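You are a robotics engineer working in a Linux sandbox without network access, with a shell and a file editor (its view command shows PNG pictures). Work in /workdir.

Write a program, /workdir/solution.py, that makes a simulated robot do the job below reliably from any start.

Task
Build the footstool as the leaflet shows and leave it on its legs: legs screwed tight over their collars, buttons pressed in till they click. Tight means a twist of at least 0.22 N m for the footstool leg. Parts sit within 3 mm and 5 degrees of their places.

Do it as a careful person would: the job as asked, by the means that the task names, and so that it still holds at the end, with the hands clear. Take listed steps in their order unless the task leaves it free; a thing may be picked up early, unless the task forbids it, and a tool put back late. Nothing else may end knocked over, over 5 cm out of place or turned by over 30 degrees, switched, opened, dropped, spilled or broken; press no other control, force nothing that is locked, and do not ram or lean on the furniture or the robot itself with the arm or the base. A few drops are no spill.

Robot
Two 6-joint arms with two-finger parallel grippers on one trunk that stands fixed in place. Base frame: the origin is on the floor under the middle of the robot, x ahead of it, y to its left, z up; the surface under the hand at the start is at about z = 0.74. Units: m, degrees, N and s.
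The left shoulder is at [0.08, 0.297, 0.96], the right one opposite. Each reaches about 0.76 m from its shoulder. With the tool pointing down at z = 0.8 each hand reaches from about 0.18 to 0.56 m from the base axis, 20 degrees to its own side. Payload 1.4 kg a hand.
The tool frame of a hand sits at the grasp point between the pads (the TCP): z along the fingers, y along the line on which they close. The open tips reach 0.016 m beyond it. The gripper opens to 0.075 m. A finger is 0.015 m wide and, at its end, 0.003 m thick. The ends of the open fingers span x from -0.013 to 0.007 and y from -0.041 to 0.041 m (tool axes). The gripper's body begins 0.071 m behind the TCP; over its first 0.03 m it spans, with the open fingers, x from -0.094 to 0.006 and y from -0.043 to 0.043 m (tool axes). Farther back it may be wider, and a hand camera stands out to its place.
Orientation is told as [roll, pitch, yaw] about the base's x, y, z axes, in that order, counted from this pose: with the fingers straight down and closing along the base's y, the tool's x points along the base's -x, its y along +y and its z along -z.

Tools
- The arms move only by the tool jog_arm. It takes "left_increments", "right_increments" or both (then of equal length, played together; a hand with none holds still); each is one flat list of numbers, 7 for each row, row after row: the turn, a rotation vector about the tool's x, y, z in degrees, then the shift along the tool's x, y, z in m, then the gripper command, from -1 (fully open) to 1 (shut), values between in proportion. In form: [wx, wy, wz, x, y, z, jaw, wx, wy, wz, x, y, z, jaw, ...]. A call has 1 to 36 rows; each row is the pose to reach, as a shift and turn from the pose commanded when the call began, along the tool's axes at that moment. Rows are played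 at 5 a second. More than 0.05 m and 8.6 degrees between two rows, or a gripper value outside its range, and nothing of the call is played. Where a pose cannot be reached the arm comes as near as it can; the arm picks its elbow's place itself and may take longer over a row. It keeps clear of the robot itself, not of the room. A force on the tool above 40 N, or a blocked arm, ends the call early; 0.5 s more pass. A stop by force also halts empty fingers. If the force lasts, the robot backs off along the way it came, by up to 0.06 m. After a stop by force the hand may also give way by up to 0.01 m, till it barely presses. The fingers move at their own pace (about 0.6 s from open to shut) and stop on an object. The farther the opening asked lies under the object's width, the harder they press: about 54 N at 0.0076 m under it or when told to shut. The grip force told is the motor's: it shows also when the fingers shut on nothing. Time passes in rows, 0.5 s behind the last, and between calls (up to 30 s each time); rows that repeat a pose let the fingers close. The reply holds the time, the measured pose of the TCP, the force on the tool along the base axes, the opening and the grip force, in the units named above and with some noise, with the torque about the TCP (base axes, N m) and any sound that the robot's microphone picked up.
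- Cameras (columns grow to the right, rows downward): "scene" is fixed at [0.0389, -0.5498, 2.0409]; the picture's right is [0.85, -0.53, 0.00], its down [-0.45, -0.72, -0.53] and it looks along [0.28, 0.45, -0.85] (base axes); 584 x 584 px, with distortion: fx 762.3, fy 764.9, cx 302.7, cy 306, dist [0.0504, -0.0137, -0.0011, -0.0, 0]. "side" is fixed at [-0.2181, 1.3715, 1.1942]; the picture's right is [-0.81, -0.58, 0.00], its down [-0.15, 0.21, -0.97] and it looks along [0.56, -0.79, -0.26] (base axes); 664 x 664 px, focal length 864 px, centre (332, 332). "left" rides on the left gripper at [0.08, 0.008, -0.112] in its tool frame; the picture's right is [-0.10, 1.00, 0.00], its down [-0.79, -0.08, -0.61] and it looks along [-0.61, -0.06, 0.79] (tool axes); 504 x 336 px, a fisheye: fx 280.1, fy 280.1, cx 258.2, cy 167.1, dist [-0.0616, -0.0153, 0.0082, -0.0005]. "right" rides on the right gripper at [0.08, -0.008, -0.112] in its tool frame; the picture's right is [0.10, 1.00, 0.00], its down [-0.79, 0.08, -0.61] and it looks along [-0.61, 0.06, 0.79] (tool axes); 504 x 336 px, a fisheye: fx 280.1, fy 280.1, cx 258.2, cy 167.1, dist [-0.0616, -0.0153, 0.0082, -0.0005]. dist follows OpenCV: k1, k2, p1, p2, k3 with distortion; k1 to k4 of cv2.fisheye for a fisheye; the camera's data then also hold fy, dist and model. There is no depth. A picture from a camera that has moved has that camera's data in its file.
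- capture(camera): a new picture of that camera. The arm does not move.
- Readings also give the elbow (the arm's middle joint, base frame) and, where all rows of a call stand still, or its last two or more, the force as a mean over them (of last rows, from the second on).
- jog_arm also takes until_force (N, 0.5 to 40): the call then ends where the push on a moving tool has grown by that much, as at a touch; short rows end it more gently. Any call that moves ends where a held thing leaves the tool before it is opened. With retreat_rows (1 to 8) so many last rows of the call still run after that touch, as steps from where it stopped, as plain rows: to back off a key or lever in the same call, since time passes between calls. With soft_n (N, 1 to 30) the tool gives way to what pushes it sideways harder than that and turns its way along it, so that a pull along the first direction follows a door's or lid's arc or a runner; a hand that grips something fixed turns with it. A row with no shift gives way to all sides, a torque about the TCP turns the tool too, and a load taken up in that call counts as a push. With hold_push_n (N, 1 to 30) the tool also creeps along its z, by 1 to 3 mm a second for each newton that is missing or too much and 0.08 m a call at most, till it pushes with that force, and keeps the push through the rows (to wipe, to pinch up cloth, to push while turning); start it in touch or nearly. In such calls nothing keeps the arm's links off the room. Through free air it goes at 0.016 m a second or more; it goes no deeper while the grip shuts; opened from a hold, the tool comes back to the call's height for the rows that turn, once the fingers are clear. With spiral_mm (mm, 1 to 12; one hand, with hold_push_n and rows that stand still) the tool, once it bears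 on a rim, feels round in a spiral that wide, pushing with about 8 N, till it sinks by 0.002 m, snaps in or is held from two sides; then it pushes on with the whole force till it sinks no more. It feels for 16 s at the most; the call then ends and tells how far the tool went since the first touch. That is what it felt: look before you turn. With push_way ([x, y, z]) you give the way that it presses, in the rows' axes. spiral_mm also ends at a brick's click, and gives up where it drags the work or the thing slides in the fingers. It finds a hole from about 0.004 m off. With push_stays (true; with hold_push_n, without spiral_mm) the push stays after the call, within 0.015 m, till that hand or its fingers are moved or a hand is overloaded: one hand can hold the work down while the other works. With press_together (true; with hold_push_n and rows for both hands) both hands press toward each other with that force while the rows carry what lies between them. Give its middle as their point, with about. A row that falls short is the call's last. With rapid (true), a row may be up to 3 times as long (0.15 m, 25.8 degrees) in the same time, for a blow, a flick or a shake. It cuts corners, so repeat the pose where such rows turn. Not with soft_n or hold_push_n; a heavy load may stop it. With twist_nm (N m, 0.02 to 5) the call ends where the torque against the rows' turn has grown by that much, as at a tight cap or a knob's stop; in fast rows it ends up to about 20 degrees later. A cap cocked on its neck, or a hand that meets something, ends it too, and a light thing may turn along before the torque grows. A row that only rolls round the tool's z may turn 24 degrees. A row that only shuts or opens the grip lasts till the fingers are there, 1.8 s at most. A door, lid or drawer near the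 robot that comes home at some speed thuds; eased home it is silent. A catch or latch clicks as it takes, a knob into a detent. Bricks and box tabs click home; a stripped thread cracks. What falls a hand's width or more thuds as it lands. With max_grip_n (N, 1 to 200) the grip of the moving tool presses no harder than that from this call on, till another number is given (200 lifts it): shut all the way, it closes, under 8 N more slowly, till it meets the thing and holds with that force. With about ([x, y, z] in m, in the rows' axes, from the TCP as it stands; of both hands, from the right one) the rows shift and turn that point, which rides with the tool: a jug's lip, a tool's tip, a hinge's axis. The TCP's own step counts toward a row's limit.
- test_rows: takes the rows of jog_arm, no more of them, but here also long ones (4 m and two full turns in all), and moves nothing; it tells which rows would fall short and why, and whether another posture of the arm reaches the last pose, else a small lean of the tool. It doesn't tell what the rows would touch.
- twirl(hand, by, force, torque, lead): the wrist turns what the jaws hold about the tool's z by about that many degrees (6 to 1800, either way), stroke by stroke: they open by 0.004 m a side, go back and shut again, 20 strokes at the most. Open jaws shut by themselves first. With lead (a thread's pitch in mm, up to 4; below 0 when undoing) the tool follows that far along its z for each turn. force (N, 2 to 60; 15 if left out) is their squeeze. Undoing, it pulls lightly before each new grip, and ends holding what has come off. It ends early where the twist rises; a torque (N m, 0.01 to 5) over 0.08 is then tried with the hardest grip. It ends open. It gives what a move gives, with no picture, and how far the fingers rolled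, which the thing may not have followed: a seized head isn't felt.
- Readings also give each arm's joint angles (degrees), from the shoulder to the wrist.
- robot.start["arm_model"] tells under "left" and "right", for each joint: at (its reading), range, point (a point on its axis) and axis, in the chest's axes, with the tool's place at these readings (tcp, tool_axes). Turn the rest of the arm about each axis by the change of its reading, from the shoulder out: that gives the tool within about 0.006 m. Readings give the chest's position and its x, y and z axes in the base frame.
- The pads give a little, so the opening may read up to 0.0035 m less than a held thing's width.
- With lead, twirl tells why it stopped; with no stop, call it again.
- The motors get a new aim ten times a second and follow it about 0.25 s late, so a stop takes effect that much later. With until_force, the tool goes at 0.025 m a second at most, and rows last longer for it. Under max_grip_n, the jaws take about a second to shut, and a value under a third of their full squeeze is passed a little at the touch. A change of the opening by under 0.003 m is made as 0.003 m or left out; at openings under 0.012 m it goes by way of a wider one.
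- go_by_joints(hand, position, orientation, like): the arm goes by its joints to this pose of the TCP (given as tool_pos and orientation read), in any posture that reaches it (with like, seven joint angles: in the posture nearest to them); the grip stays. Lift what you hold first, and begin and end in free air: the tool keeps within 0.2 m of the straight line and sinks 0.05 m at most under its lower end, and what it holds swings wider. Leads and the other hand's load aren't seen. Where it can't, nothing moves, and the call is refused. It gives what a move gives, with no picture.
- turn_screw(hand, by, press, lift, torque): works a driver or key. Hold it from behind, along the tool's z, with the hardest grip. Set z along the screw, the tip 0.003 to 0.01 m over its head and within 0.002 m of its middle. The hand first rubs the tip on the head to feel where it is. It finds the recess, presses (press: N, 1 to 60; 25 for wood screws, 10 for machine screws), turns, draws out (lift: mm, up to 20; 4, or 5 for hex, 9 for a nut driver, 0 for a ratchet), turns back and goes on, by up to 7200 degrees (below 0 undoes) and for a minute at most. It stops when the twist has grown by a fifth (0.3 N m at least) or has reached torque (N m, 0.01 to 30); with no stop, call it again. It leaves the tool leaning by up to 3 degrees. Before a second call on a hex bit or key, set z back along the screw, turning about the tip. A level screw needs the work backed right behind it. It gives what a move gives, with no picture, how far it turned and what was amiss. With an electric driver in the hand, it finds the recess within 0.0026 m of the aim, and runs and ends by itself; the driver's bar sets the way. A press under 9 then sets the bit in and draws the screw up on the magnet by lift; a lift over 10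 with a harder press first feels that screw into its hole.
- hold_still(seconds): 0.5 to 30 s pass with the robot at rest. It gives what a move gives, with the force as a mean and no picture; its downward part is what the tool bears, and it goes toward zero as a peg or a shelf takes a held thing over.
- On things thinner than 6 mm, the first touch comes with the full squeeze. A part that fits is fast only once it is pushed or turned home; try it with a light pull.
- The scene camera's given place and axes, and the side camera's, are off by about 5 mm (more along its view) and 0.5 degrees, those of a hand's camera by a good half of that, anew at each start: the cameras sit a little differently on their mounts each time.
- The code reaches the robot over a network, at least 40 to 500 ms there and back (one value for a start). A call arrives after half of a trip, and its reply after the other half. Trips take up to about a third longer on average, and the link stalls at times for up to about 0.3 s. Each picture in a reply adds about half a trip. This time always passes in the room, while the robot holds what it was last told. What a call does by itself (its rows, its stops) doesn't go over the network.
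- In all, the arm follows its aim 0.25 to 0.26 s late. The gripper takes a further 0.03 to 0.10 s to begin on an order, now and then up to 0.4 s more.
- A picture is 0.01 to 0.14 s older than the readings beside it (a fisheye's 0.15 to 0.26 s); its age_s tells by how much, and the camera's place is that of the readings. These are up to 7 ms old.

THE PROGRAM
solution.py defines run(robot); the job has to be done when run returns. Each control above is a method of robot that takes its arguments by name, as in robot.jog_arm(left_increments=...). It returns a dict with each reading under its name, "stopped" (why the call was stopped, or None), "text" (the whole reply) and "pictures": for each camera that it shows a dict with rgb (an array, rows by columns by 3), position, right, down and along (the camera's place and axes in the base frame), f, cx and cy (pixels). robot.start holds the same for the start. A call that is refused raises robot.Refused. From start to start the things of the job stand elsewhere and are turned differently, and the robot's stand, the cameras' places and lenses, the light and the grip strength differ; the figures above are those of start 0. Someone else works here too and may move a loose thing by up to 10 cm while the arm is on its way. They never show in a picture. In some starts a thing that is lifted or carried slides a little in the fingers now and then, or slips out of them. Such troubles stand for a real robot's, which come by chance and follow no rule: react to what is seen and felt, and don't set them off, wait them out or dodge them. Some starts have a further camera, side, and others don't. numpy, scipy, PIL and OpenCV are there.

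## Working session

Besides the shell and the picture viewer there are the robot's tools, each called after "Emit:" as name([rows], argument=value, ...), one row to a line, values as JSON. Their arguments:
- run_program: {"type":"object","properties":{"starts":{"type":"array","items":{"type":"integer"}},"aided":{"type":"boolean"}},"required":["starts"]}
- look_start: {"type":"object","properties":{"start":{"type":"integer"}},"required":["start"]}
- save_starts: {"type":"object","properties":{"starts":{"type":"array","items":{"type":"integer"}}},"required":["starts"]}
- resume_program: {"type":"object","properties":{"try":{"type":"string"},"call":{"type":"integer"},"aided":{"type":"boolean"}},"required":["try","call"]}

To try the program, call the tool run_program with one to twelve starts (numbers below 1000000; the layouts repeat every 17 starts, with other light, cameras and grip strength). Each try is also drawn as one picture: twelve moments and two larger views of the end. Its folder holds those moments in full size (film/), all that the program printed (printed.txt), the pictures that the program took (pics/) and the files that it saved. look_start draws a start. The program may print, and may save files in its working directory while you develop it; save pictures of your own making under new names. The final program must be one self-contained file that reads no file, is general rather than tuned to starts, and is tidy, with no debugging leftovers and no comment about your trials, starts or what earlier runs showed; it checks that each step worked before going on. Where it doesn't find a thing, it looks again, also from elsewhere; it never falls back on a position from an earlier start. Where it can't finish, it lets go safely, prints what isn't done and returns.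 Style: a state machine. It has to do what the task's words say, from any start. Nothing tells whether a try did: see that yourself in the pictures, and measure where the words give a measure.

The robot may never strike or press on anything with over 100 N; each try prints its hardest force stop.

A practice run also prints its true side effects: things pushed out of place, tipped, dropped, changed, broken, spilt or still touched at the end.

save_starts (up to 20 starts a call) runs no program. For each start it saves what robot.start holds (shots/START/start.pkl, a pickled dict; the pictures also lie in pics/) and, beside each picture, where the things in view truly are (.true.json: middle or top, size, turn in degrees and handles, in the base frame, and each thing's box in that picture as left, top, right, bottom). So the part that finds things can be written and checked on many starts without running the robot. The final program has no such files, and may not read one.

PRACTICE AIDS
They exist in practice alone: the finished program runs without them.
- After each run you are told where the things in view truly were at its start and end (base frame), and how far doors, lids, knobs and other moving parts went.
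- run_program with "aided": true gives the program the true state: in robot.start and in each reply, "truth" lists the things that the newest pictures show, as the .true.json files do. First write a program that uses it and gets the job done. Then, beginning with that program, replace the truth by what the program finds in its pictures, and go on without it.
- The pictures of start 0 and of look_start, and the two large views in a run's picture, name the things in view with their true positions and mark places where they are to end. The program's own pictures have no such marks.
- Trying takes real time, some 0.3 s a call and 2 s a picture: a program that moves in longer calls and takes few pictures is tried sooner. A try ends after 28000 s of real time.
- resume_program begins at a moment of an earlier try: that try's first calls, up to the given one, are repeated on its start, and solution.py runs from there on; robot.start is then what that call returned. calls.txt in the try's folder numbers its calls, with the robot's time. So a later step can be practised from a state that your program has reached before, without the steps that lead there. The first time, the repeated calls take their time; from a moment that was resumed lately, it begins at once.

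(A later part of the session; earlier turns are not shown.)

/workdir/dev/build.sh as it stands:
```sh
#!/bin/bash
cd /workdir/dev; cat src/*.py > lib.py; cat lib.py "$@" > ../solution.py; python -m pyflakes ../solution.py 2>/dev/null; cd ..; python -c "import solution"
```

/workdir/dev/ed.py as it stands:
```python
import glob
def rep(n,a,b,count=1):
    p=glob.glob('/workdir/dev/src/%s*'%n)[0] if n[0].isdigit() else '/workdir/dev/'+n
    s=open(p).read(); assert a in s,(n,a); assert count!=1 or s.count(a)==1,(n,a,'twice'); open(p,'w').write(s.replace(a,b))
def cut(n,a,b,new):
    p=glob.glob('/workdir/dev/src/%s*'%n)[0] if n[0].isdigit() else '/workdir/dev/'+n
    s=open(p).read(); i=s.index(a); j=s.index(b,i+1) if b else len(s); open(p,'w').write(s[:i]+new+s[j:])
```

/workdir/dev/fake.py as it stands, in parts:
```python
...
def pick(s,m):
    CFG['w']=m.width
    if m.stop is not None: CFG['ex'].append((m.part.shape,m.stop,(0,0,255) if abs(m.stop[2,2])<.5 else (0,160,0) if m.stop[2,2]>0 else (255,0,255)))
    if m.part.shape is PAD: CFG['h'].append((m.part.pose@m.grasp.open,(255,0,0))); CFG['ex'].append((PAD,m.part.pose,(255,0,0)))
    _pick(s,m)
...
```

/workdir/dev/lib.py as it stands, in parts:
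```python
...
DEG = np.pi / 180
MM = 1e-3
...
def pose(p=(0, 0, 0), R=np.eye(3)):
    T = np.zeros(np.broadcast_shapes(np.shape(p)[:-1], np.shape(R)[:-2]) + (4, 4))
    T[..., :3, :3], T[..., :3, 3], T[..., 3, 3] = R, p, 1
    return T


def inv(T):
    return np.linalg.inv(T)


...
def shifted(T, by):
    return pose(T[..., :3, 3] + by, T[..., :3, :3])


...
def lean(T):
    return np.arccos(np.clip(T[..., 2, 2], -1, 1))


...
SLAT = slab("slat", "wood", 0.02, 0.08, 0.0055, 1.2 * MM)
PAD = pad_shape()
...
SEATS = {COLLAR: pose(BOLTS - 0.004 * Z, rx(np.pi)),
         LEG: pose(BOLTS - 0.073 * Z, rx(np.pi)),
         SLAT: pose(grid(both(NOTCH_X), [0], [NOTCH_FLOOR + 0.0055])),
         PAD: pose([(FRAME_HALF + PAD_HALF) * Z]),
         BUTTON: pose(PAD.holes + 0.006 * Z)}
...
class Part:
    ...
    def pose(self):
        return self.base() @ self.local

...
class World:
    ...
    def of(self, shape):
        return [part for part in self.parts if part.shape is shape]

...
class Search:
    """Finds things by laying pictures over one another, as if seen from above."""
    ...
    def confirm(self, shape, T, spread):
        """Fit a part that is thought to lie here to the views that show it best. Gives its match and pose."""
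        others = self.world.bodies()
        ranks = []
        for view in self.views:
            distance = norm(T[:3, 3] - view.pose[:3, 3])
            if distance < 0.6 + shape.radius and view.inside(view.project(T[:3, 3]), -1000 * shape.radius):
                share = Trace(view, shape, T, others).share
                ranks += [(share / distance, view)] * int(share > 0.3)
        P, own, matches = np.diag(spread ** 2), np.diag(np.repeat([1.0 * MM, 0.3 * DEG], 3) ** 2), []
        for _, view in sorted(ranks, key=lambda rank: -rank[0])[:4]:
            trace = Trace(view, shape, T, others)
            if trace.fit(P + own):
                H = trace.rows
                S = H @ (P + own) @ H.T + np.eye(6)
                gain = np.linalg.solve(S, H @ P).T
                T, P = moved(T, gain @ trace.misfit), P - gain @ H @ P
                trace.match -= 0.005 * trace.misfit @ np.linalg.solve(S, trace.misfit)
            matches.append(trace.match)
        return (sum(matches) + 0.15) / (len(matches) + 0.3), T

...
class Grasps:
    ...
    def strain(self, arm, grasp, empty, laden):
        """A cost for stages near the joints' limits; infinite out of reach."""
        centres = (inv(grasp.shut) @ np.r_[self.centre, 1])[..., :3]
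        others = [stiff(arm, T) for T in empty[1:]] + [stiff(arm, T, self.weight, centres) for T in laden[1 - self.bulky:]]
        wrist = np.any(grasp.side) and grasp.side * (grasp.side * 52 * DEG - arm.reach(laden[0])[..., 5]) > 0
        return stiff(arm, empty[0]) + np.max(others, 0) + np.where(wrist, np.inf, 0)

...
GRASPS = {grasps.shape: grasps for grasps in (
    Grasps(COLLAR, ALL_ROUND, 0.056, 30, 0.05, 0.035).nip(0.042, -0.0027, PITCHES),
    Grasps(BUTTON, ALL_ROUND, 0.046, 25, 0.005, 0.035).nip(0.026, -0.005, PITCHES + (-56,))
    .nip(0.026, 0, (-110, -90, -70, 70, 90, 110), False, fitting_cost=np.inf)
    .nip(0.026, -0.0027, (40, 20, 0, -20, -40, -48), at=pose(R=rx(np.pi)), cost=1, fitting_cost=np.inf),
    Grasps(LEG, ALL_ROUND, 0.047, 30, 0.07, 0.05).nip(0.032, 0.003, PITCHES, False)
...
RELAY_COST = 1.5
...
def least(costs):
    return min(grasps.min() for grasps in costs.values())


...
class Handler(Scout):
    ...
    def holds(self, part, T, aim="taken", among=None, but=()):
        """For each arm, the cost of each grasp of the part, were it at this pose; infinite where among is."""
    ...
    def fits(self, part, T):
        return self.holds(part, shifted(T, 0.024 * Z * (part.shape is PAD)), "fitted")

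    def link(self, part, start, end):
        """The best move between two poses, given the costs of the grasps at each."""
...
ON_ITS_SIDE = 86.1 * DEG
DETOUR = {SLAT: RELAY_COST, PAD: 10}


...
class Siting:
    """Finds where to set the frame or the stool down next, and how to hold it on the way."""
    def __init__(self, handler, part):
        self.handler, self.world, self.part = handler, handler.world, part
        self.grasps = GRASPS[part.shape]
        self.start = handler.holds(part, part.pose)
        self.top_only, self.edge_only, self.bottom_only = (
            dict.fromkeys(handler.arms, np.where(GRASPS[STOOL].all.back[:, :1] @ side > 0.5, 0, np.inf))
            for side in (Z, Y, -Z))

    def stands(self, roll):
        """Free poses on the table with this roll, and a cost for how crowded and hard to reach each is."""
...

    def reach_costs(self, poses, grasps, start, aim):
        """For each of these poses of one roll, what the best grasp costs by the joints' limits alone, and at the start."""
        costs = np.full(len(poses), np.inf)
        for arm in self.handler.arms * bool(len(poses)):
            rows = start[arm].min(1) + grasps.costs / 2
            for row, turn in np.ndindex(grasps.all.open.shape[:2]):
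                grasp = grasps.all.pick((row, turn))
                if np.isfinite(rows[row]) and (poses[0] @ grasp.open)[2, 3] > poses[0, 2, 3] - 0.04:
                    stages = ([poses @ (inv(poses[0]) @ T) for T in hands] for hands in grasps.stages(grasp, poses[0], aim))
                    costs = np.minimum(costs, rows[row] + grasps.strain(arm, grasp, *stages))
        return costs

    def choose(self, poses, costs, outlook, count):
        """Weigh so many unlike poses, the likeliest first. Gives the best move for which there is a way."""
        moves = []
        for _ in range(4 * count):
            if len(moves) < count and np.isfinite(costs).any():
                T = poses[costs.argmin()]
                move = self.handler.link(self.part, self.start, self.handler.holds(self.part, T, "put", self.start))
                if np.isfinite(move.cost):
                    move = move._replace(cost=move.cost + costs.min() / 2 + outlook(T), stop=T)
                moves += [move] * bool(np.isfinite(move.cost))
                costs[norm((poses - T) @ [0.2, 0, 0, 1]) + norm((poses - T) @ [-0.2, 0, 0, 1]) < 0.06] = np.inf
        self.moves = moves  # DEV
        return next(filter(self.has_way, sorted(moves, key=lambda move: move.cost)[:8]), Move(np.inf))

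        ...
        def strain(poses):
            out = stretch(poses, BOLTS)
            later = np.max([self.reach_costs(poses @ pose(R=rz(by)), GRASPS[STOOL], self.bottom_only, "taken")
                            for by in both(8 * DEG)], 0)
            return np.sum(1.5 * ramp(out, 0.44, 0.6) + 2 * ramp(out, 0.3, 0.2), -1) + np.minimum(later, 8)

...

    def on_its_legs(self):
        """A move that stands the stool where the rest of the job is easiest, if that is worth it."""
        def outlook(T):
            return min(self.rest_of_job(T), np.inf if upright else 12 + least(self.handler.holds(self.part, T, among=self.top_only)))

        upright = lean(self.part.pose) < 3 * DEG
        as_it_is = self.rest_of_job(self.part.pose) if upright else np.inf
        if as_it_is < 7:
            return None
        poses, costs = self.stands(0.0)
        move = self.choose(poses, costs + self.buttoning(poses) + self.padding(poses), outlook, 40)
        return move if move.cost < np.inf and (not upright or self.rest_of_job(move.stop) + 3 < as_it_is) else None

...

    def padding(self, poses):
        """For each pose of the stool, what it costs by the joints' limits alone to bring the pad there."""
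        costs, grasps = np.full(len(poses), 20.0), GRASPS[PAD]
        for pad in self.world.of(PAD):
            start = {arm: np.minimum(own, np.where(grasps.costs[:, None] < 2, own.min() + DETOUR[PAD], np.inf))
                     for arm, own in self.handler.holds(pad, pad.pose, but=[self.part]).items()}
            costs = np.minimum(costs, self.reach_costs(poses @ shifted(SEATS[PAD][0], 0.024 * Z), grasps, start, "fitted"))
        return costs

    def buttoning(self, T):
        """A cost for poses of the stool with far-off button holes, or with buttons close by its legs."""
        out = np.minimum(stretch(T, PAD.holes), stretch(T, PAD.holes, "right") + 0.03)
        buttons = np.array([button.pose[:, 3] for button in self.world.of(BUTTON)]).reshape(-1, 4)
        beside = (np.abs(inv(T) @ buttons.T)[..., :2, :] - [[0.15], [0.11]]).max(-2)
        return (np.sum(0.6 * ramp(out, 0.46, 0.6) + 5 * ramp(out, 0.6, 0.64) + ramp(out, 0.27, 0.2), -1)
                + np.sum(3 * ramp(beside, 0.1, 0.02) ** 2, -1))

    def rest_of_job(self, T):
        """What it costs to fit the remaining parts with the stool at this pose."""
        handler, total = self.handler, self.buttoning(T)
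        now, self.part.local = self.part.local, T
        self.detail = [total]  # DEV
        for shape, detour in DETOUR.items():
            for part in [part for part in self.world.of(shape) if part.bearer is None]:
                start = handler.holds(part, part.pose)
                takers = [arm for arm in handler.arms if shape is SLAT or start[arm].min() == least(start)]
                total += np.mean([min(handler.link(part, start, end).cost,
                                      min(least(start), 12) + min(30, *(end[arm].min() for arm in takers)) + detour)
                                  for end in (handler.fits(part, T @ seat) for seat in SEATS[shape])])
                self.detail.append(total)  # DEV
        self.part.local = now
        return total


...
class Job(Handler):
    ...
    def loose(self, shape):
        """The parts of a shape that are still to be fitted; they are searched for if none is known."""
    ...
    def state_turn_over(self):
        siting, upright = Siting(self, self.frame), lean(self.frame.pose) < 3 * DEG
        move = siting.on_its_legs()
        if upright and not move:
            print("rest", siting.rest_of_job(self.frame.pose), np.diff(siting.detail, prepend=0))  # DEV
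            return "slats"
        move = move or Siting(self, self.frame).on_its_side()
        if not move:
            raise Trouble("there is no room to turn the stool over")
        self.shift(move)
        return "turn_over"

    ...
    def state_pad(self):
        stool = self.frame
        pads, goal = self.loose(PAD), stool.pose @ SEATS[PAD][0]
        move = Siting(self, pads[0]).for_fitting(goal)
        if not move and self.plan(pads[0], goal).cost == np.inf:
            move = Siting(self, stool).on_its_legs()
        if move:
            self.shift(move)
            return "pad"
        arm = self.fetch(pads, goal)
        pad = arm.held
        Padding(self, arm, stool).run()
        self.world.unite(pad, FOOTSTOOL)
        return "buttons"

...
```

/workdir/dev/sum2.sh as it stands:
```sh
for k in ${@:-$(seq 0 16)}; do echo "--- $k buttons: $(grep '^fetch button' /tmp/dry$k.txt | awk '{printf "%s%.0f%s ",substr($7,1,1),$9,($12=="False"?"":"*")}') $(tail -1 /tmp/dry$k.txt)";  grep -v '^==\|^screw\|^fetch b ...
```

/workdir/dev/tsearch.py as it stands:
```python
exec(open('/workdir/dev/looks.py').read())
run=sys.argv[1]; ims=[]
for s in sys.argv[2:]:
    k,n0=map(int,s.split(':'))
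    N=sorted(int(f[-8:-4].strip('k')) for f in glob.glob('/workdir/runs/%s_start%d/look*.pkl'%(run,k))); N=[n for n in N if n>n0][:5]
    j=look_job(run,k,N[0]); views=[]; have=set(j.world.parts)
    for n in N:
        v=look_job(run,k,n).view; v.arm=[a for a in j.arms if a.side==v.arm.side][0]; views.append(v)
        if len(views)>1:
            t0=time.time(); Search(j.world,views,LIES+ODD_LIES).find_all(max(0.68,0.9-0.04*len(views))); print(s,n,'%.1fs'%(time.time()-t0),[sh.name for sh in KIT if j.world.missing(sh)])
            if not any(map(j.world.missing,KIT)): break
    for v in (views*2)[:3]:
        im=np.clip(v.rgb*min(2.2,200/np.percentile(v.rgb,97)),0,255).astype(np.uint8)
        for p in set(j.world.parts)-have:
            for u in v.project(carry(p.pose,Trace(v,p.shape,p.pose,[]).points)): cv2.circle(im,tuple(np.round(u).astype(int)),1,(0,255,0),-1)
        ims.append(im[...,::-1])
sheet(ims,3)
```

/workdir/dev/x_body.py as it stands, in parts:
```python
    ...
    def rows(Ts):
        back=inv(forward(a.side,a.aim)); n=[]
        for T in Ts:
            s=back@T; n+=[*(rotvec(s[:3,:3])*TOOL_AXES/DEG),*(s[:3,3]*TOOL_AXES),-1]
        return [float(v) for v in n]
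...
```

View /workdir/view/a.png

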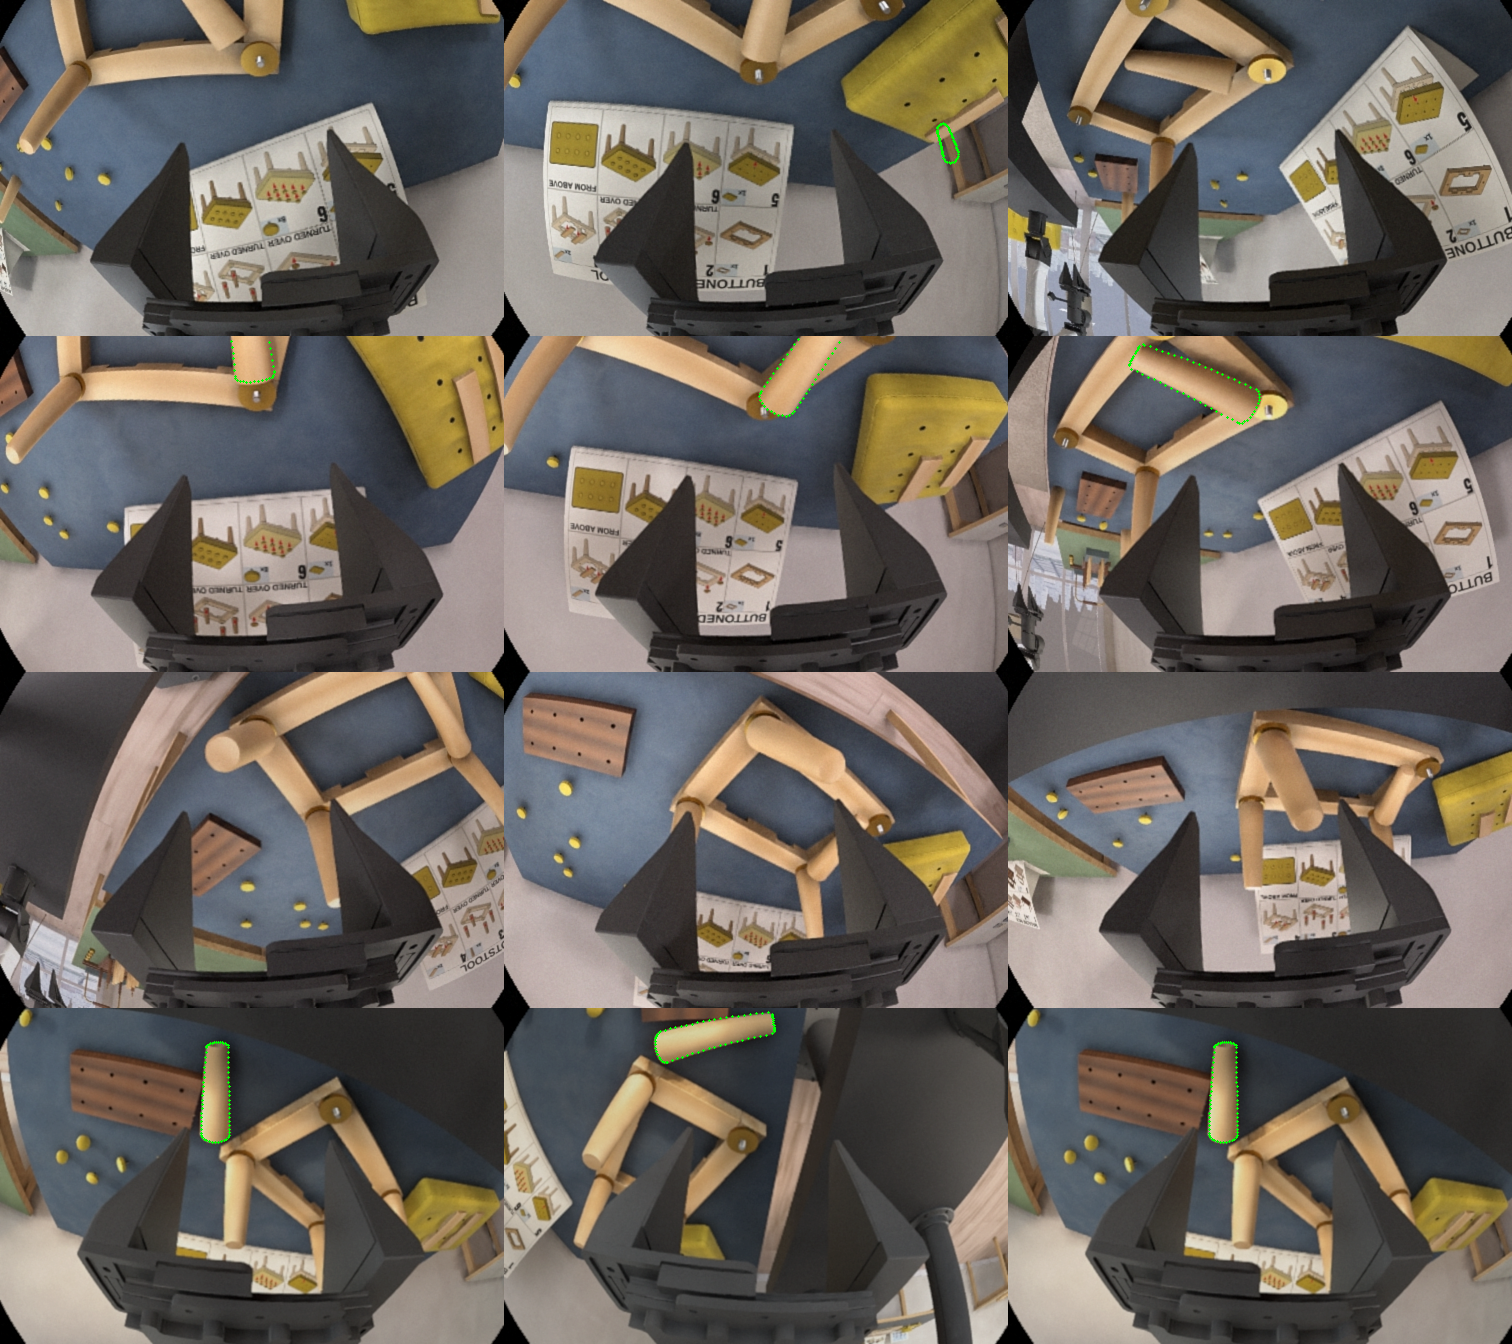

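```bash
cd /workdir/runs; ls 026_start5 | grep -v "^look\|^o[0-9]\|^state" | head; for k in 5 12; do grep -i "leg" 026_start$k/printed.txt | head -12 | cut -c1-200; done
```

```text
calls.txt
film
film.png
log.txt
pics
printed.txt
solution.py
ended ('legs', 664, 1362.4) t 1379.3 real 1726 cpu 94
ended ('legs', 826, 2103.8) t 2199.4 real 2614 cpu 323
```

```bash
cd /workdir/dev; python - <<'E'
from ed import *
rep('35','''        return (sum(matches) + 0.15) / (len(matches) + 0.3), T''','''        return (sum(matches) + 0.15) / (len(matches) + 0.3) * (len(matches) > 1 or spread[2] < MM), T''')
rep('70','DETOUR = {SLAT: RELAY_COST, PAD: 10}\n','')
cut('70','''    def reach_costs(self''','''    def choose''','''    def grasp_costs(self, arm, poses, grasps, rows, aim):
        """What each way to hold a part costs at each of these poses of one roll, by the joints' limits alone."""
        costs = np.full((len(rows), len(poses)), np.inf)
        for row, turn in np.ndindex(grasps.all.open.shape[:2]):
            grasp = grasps.all.pick((row, turn))
            if len(poses) and np.isfinite(rows[row]) and (poses[0] @ grasp.open)[2, 3] > poses[0, 2, 3] - 0.04:
                stages = ([poses @ (inv(poses[0]) @ T) for T in hands] for hands in grasps.stages(grasp, poses[0], aim))
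                costs[row] = np.minimum(costs[row], grasps.strain(arm, grasp, *stages))
        return costs + (rows + grasps.costs / 2)[:, None]

    def reach_costs(self, poses, grasps, start, aim):
        """For each of these poses, what the best grasp costs there and at the start."""
        return np.min([self.grasp_costs(arm, poses, grasps, costs.min(1), aim) for arm, costs in start.items()], (0, 1))

    def eventual_holds(self):
        """For each arm, what each way to hold the part costs, if need be after setting it down elsewhere."""
        poses, costs = self.stands(0.0)
        some, detour = np.argsort(costs)[:3000:6], np.full(len(self.grasps.costs), 7.0)
        later = {arm: self.grasp_costs(arm, poses[some], self.grasps, detour, "taken") + costs[some] for arm in self.start}
        return {arm: np.hstack([self.start[arm], later[arm]]).min(1, keepdims=True) for arm in self.start}

''')
cut('70','''    def padding(self, poses):''','''    def buttoning''','''''')
rep('70','''        upright = lean(self.part.pose) < 3 * DEG
        as_it_is = self.rest_of_job(self.part.pose) if upright else np.inf
''','''        upright = lean(self.part.pose) < 3 * DEG
        self.pad_holds = Siting(self.handler, pad).eventual_holds()
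        as_it_is = self.rest_of_job(self.part.pose) if upright and not anyhow else np.inf
''')
rep('70','''    def on_its_legs(self):
        """A move that stands the stool where the rest of the job is easiest, if that is worth it."""''','''    def on_its_legs(self, pad, anyhow=False):
        """A move that stands the stool where the rest of the job is easiest, if that is worth it or asked for anyhow."""''')
rep('70','''        move = self.choose(poses, costs + self.buttoning(poses) + self.padding(poses), outlook, 40)
''','''        padding = self.reach_costs(poses @ shifted(SEATS[PAD][0], 0.024 * Z), GRASPS[PAD], self.pad_holds, "fitted")
        costs[anyhow & (np.abs(poses[:, :3, 0] @ self.part.pose[:3, 0]) > 0.98)] = np.inf
        move = self.choose(poses, costs + self.buttoning(poses) + np.minimum(padding, 20), outlook, 40)
''')
cut('70','''        for shape, detour in DETOUR''','''        self.part.local = now''','''        for slat in [slat for slat in self.world.of(SLAT) if slat.bearer is None]:
            start = handler.holds(slat, slat.pose)
            total += np.mean([min(handler.link(slat, start, end).cost, min(least(start), 8) + min(least(end), 30) + RELAY_COST)
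                              for end in (handler.fits(slat, T @ seat) for seat in SEATS[SLAT])])
            self.detail.append(total)  # DEV
        for pad in self.world.of(PAD):
            end = handler.fits(pad, T @ SEATS[PAD][0])
            directly = handler.link(pad, handler.holds(pad, pad.pose, among=end), end).cost
            total += min(directly, max(least({arm: self.pad_holds[arm] + end[arm] for arm in end}) + 2, 16), 50)
            self.detail.append(total)  # DEV
''')
rep('70','''        self.start = handler.holds(part, part.pose)
''','''        self.start, self.pad_holds = handler.holds(part, part.pose), None
''')
rep('90','move = siting.on_its_legs()','move = siting.on_its_legs(self.loose(PAD)[0])')
rep('90','Siting(self, stool).on_its_legs()','Siting(self, stool).on_its_legs(pads[0], anyhow=True)')
rep('tsearch.py','[:5]','[:12]')
rep('tsearch.py','Search(j.world,views,','Search(j.world,views[-5:],')
E
bash build.sh t_dev.py; BEGIN=turn_over UNTIL=buttons timeout 560 python fake.py; bash sum2.sh | sed 's/buttons://' | tr '\n' ' ' | sed 's/--- /\n/g' | sed 's/slat[^;]*;//g;s/pitch //g; s/\(rest [0-9]*\.[0-9]\)[0-9]*/\1/' | cut -c1-280
```

```text
0   == end cpu 18 t 206  left 3.2 170 [0.49 0.38 0.84] 135; left 15.5 90 [0.51 0.28 0.89] 135;rest 12.0 [0.87 1.33 0.83 9.01];pad left 9.0 71; 
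1   == end cpu 22 t 221  left 3.0 170 [0.44 0.16 0.84] 38; left 10.3 90 [0.46 0.19 0.89] 7;rest 6.6 [0.45 0.75 0.83 4.65];pad left 4.7 74; 
2   == end cpu 29 t 257  left 3.2 170 [0.51 0.33 0.84] 128; left 18.4 90 [0.51 0.33 0.89] 7; left 10.8 28 [0.51 0.35 0.89] 52;rest 9.0 [0.79 1.1  3.61 3.57];pad left 3.6 72; 
3   == end cpu 40 t 221  left 2.6 170 [ 0.37 -0.1   0.84] 7; left 10.8 90 [ 0.39 -0.01  0.89] 165;rest 7.4 [0.48 1.09 1.06 4.78];pad left 4.8 74; 
4   == end cpu 41 t 276  left 2.9 170 [0.42 0.11 0.84] 98; right 19.2 90 [0.46 0.07 0.89] 38; left 11.5 20 [0.49 0.14 0.89] 7;rest 8.5 [0.96 0.71 0.78 6.08];pad left 6.1 74; 
5   == end cpu 26 t 216  left 3.0 170 [0.39 0.09 0.84] 90; left 17.7 90 [0.46 0.07 0.89] 128;rest 16.7 [ 3.22  1.53  1.49 10.47];pad left 10.5 71; 
6   == end cpu 41 t 271  left 2.9 170 [ 0.37 -0.13  0.84] 7; right 18.5 90 [0.42 0.02 0.89] 75; right 19.1 28 [ 0.37 -0.01  0.89] 52;rest 12.8 [ 0.18  0.39  0.38 11.94];pad left 11.9 74; 
7   == end cpu 38 t 257  left 3.1 170 [0.46 0.28 0.84] 120; left 17.9 90 [0.54 0.28 0.89] 7; left 10.3 28 [0.46 0.26 0.89] 23;rest 8.4 [0.29 0.66 0.8  6.72];pad left 6.7 74; 
8   == end cpu 24 t 208  left 3.1 170 [0.51 0.14 0.84] 105; left 19.4 90 [0.54 0.14 0.89] 128;rest 20.2 [ 2.4   1.64  1.61 14.59];pad left 14.6 71; 
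9   == end cpu 26 t 220  left 2.9 170 [0.46 0.21 0.84] 45; left 17.7 90 [0.46 0.26 0.89] 7;rest 14.1 [ 0.35  1.31  0.97 11.49];pad left 11.5 74; 
10   == end cpu 18 t 225  left 3.0 170 [0.46 0.16 0.84] 38; right 19.4 40 [0.49 0.14 0.89] 105;rest 16.7 [ 2.49  0.58  1.89 11.75];pad left 11.8 67; 
11   == end cpu 36 t 220  left 3.1 170 [0.42 0.16 0.84] 38; left 11.0 90 [0.44 0.14 0.89] 0;rest 8.0 [0.41 1.46 1.28 4.87];pad left 4.9 74; 
12   == end cpu 20 t 214  left 3.0 170 [0.46 0.16 0.84] 38; left 12.8 90 [0.46 0.14 0.89] 0;rest 9.9 [0.65 0.79 0.9  7.6 ];pad left 7.6 74; 
13   == end cpu 43 t 274  left 2.8 170 [ 0.37 -0.05  0.84] 7; right 17.6 90 [0.44 0.11 0.89] 52; left 17.1 20 [0.42 0.07 0.89] 38;rest 12.8 [2.22 0.37 0.43 9.79];pad left 9.8 71; 
14   == end cpu 18 t 222  left 3.0 170 [ 0.44 -0.01  0.84] 23; right 16.4 35 [0.42 0.11 0.89] 105;rest 13.8 [ 0.16  0.68  2.49 10.56];pad left 10.6 72; 
15   == end cpu 20 t 218  left 3.0 170 [ 0.44 -0.01  0.84] 23; left 9.8 90 [0.46 0.11 0.89] 15;rest 5.9 [0.73 0.65 0.74 3.86];pad left 3.9 72; 
16   == end cpu 20 t 218  left 3.0 170 [0.46 0.26 0.84] 52; left 10.8 90 [0.49 0.21 0.89] 23;rest 7.8 [0.64 0.65 0.74 5.8 ];pad left 5.8 72; 
```

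```bash
cd /workdir/dev; cat cfg.py; cat build.sh; cat t_dev.py; wc -l src/*.py; ls ../runs | tail -5
```

```text
runs=['026']; until=None; limit=5000; short=False
#!/bin/bash
cd /workdir/dev; cat src/*.py > lib.py; cat lib.py "$@" > ../solution.py; python -m pyflakes ../solution.py 2>/dev/null; cd ..; python -c "import solution"


# ---- DEV helpers
import pickle, time, glob, builtins, traceback
np.set_printoptions(precision=2,suppress=True,linewidth=190)
U6=np.repeat([MM,DEG],3)
LOG=open('log.txt','w')
def print(*a,**k):
    builtins.print(*a,file=LOG,flush=True)
class Rec:
    def __init__(s,r,n=0): s.r=r; s.n=n; s.start=r.start; s.Refused=r.Refused; s.truth=r.start.get('truth'); s.t=r.start.get('time',0)
    def __getattr__(s,n):
        def f(**k):
            s.n+=1
            x=getattr(s.r,n)(**k); s.truth=x.get('truth',s.truth); s.t=x.get('time',s.t); return x
        return f
def dump(obj,path):
    names={id(v):k for k,v in globals().items() if (isinstance(v,type) and v.__module__==__name__) or isinstance(v,(Shape,np.ndarray))}
    class P(pickle.Pickler):
        def persistent_id(s,o): return 'ROBOT' if isinstance(o,Rec) or getattr(o,'__name__','')=='Refused' else names.get(id(o))
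    with open(path,'wb') as f: P(f,4).dump(obj)
class OldMove:
    def __new__(c,*a): return Move(*a) if len(a)==6 else Move(np.inf)
def load(path,robot=None):
    class U(pickle.Unpickler):
        def persistent_load(s,k): return robot if k=='ROBOT' else OldMove if k=='Move' else globals()[k]
    Part.turned=0.0; Part.presses=0
    x=U(open(path,'rb')).load(); w=(x[0] if isinstance(x,tuple) else x).world
    w.kit={**KIT,**getattr(w,'kit',{})}; w.__dict__.setdefault('stranded',[])
    j=x[0] if isinstance(x,tuple) else x
    for k,v in dict(homes={},setbacks=0).items(): j.__dict__.setdefault(k,v)
    j.troubles=(Trouble,ValueError,robot.Refused if robot else FloatingPointError)
    return x
class Halt(Exception): pass
CFG=dict(until=None,limit=1e9)
def checkpoint(job,state):
    r=job.arms[0].robot; r.hold_still(seconds=.5); v=job.__dict__.pop('view',None)
    dump((job,state),'state_%d_%.1f.pkl'%(r.n,r.t)); job.view=v
    print('=== %s call %d t %.0f cpu %.0f'%(state,r.n,r.t,time.process_time()))
    CFG['last']=(state,r.n,r.t)
    if state==CFG['until'] or time.time()-CFG['t0']>CFG['limit']: raise Halt
def keep_view(job,a):
    v=job.view; s,c=v.smooth,v.colours; v.smooth=v.colours=None
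    dump(job,'look%03d.pkl'%a.robot.n); v.smooth,v.colours=s,c
    return a.pose
def revive(path):
    job=load(path); v=job.view; v.traces={}; v.locate(); v.smooth=cv2.GaussianBlur(np.float32(v.rgb),(0,0),0.7)
    v.colours=colour_maps(np.log(v.smooth+4),np.median(v.arm.greys[-12:],0)); return job
def log_view(job,a,before):
    v=job.view; n=a.robot.n
    print(' see',n,a.side[0],gap(before,a.pose)[:3]/MM,' '.join('%s%s:%.2f/%.0f'%('' if t.ok else '!',p.shape.name.split()[-1][:3],t.match,getattr(t,'surprise',-1)) for p,t in v.traces.items() if not t.ok or t.surprise>25 or p is a.held))
    z=2; im=cv2.resize(np.clip(v.rgb*min(2.2,200/np.percentile(v.rgb,97)),0,255).astype(np.uint8),None,fx=z,fy=z,interpolation=cv2.INTER_CUBIC)
    for p,t in v.traces.items():
        if len(t.points):
            for u in v.project(carry(p.pose,t.points)): cv2.circle(im,tuple(np.round(((u+.5)*z-.5)*16).astype(int)),10,(0,255,0) if t.ok else (255,0,0),-1,cv2.LINE_AA,4)
    cv2.imwrite('o%03d.jpg'%n,im[...,::-1],[cv2.IMWRITE_JPEG_QUALITY,90])
def true_of(robot,name):
    return [t for t in getattr(robot,'truth',None) or [] if name in t['name']]
def true_gap(s):
    a,b=true_of(s.arm.robot,'pad'),true_of(s.arm.robot,'frame')
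    return 'true %s yaw %.0f tilt %s'%((np.array(a[0]['centre'])-b[0]['centre'])*1000,wrap(a[0]['yaw']-b[0]['yaw'],180),a[0].get('tilt')) if a and b else ''
def true_button(arm):
    p=true_of(arm.robot,'pad'); bs=[b for b in true_of(arm.robot,'button') if 'rack' not in b['name'] and norm(np.subtract(b['centre'],arm.pose[:3,3]))<.075]
    if not p or not bs: return ''
    b=min(bs,key=lambda b:norm(np.subtract(b['centre'],arm.pose[:3,3]))); h=carry(pose(np.add(p[0]['centre'],.005*Z),rz(p[0]['yaw']*DEG)),PAD.holes); d=b['centre']-h
    return 'TRUE %s tilt %s'%(np.round(d[norm(d).argmin()]*1000),b['tilt'])
def shortcut():
    # no collars, one stroke a leg
    SEATS[COLLAR]=SEATS[COLLAR][:0]
    up=[shifted(s,-0.0038*Z) for s in SEATS[LEG]]
    STOOL.__init__('stool',FRAME,[(LEG,s) for s in up]); FOOTSTOOL.__init__('footstool',PAD,[(sh,inv(SEATS[PAD][0])@T) for sh,T in STOOL.pieces])
    old=Screwing.stroke
    def stroke(s):
        old(s); s.leg.fast=s.leg.turned>190*DEG
    Screwing.stroke=stroke
def begin(robot):
    CFG['t0']=time.time(); exec(open('/workdir/dev/cfg.py').read(),CFG)
    if CFG.get('short'): shortcut()
    if not robot.start.get('time'): return Job(Rec(robot)),'survey'
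    F=[f for r in CFG['runs'] for f in glob.glob('/workdir/runs/%s*/state_*.pkl'%r)]
    F=[f for f in F if abs(float(f[:-4].split('_')[-1])-robot.start['time'])<3]
    def off(f): return abs(float(f[:-4].split('_')[-1])-robot.start['time'])*.001+sum(norm(np.subtract(a.reply[a.side+'_tool_pos'],robot.start[a.side+'_tool_pos'])) for a in load(f)[0].arms)
    f=min(F,key=off); builtins.print('resumed',f,'%.4f'%off(f))
    return load(f,Rec(robot,int(f.split('_')[-2])))
def run(robot):
    job,state=begin(robot)
    try: globals().get('experiment',lambda j,s:j.run(s))(job,state)
    except Halt: pass
    except Exception: print(traceback.format_exc()); builtins.print(traceback.format_exc()[-600:])
    builtins.print('ended',CFG.get('last'),'t',job.arms[0].robot.t,'real %.0f cpu %.0f'%(time.time()-CFG['t0'],time.process_time()))
   263 src/00_head.py
   267 src/05_parts.py
   155 src/10_view.py
   199 src/20_belief.py
   168 src/25_trace.py
   172 src/30_world.py
   197 src/35_search.py
   234 src/40_arm.py
   178 src/50_plan.py
   163 src/55_scout.py
   606 src/60_handle.py
   119 src/65_screw.py
   167 src/70_turn.py
    86 src/75_pad.py
   268 src/90_job.py
  3242 total
026_start8
026_start9
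027_start0
028_start0
029_start0
```

```bash
cd /workdir/dev; echo "runs=['030']; until=None; limit=7000; short=False" > cfg.py; bash build.sh t_dev.py; nproc; free -g; df -h /workdir | tail -1
```

```text
2
               total        used        free      shared  buff/cache   available
Mem:               3           0           3           0           0           3
Swap:              0           0           0
/dev/vda        252G  6.9G   75G   9% /
```

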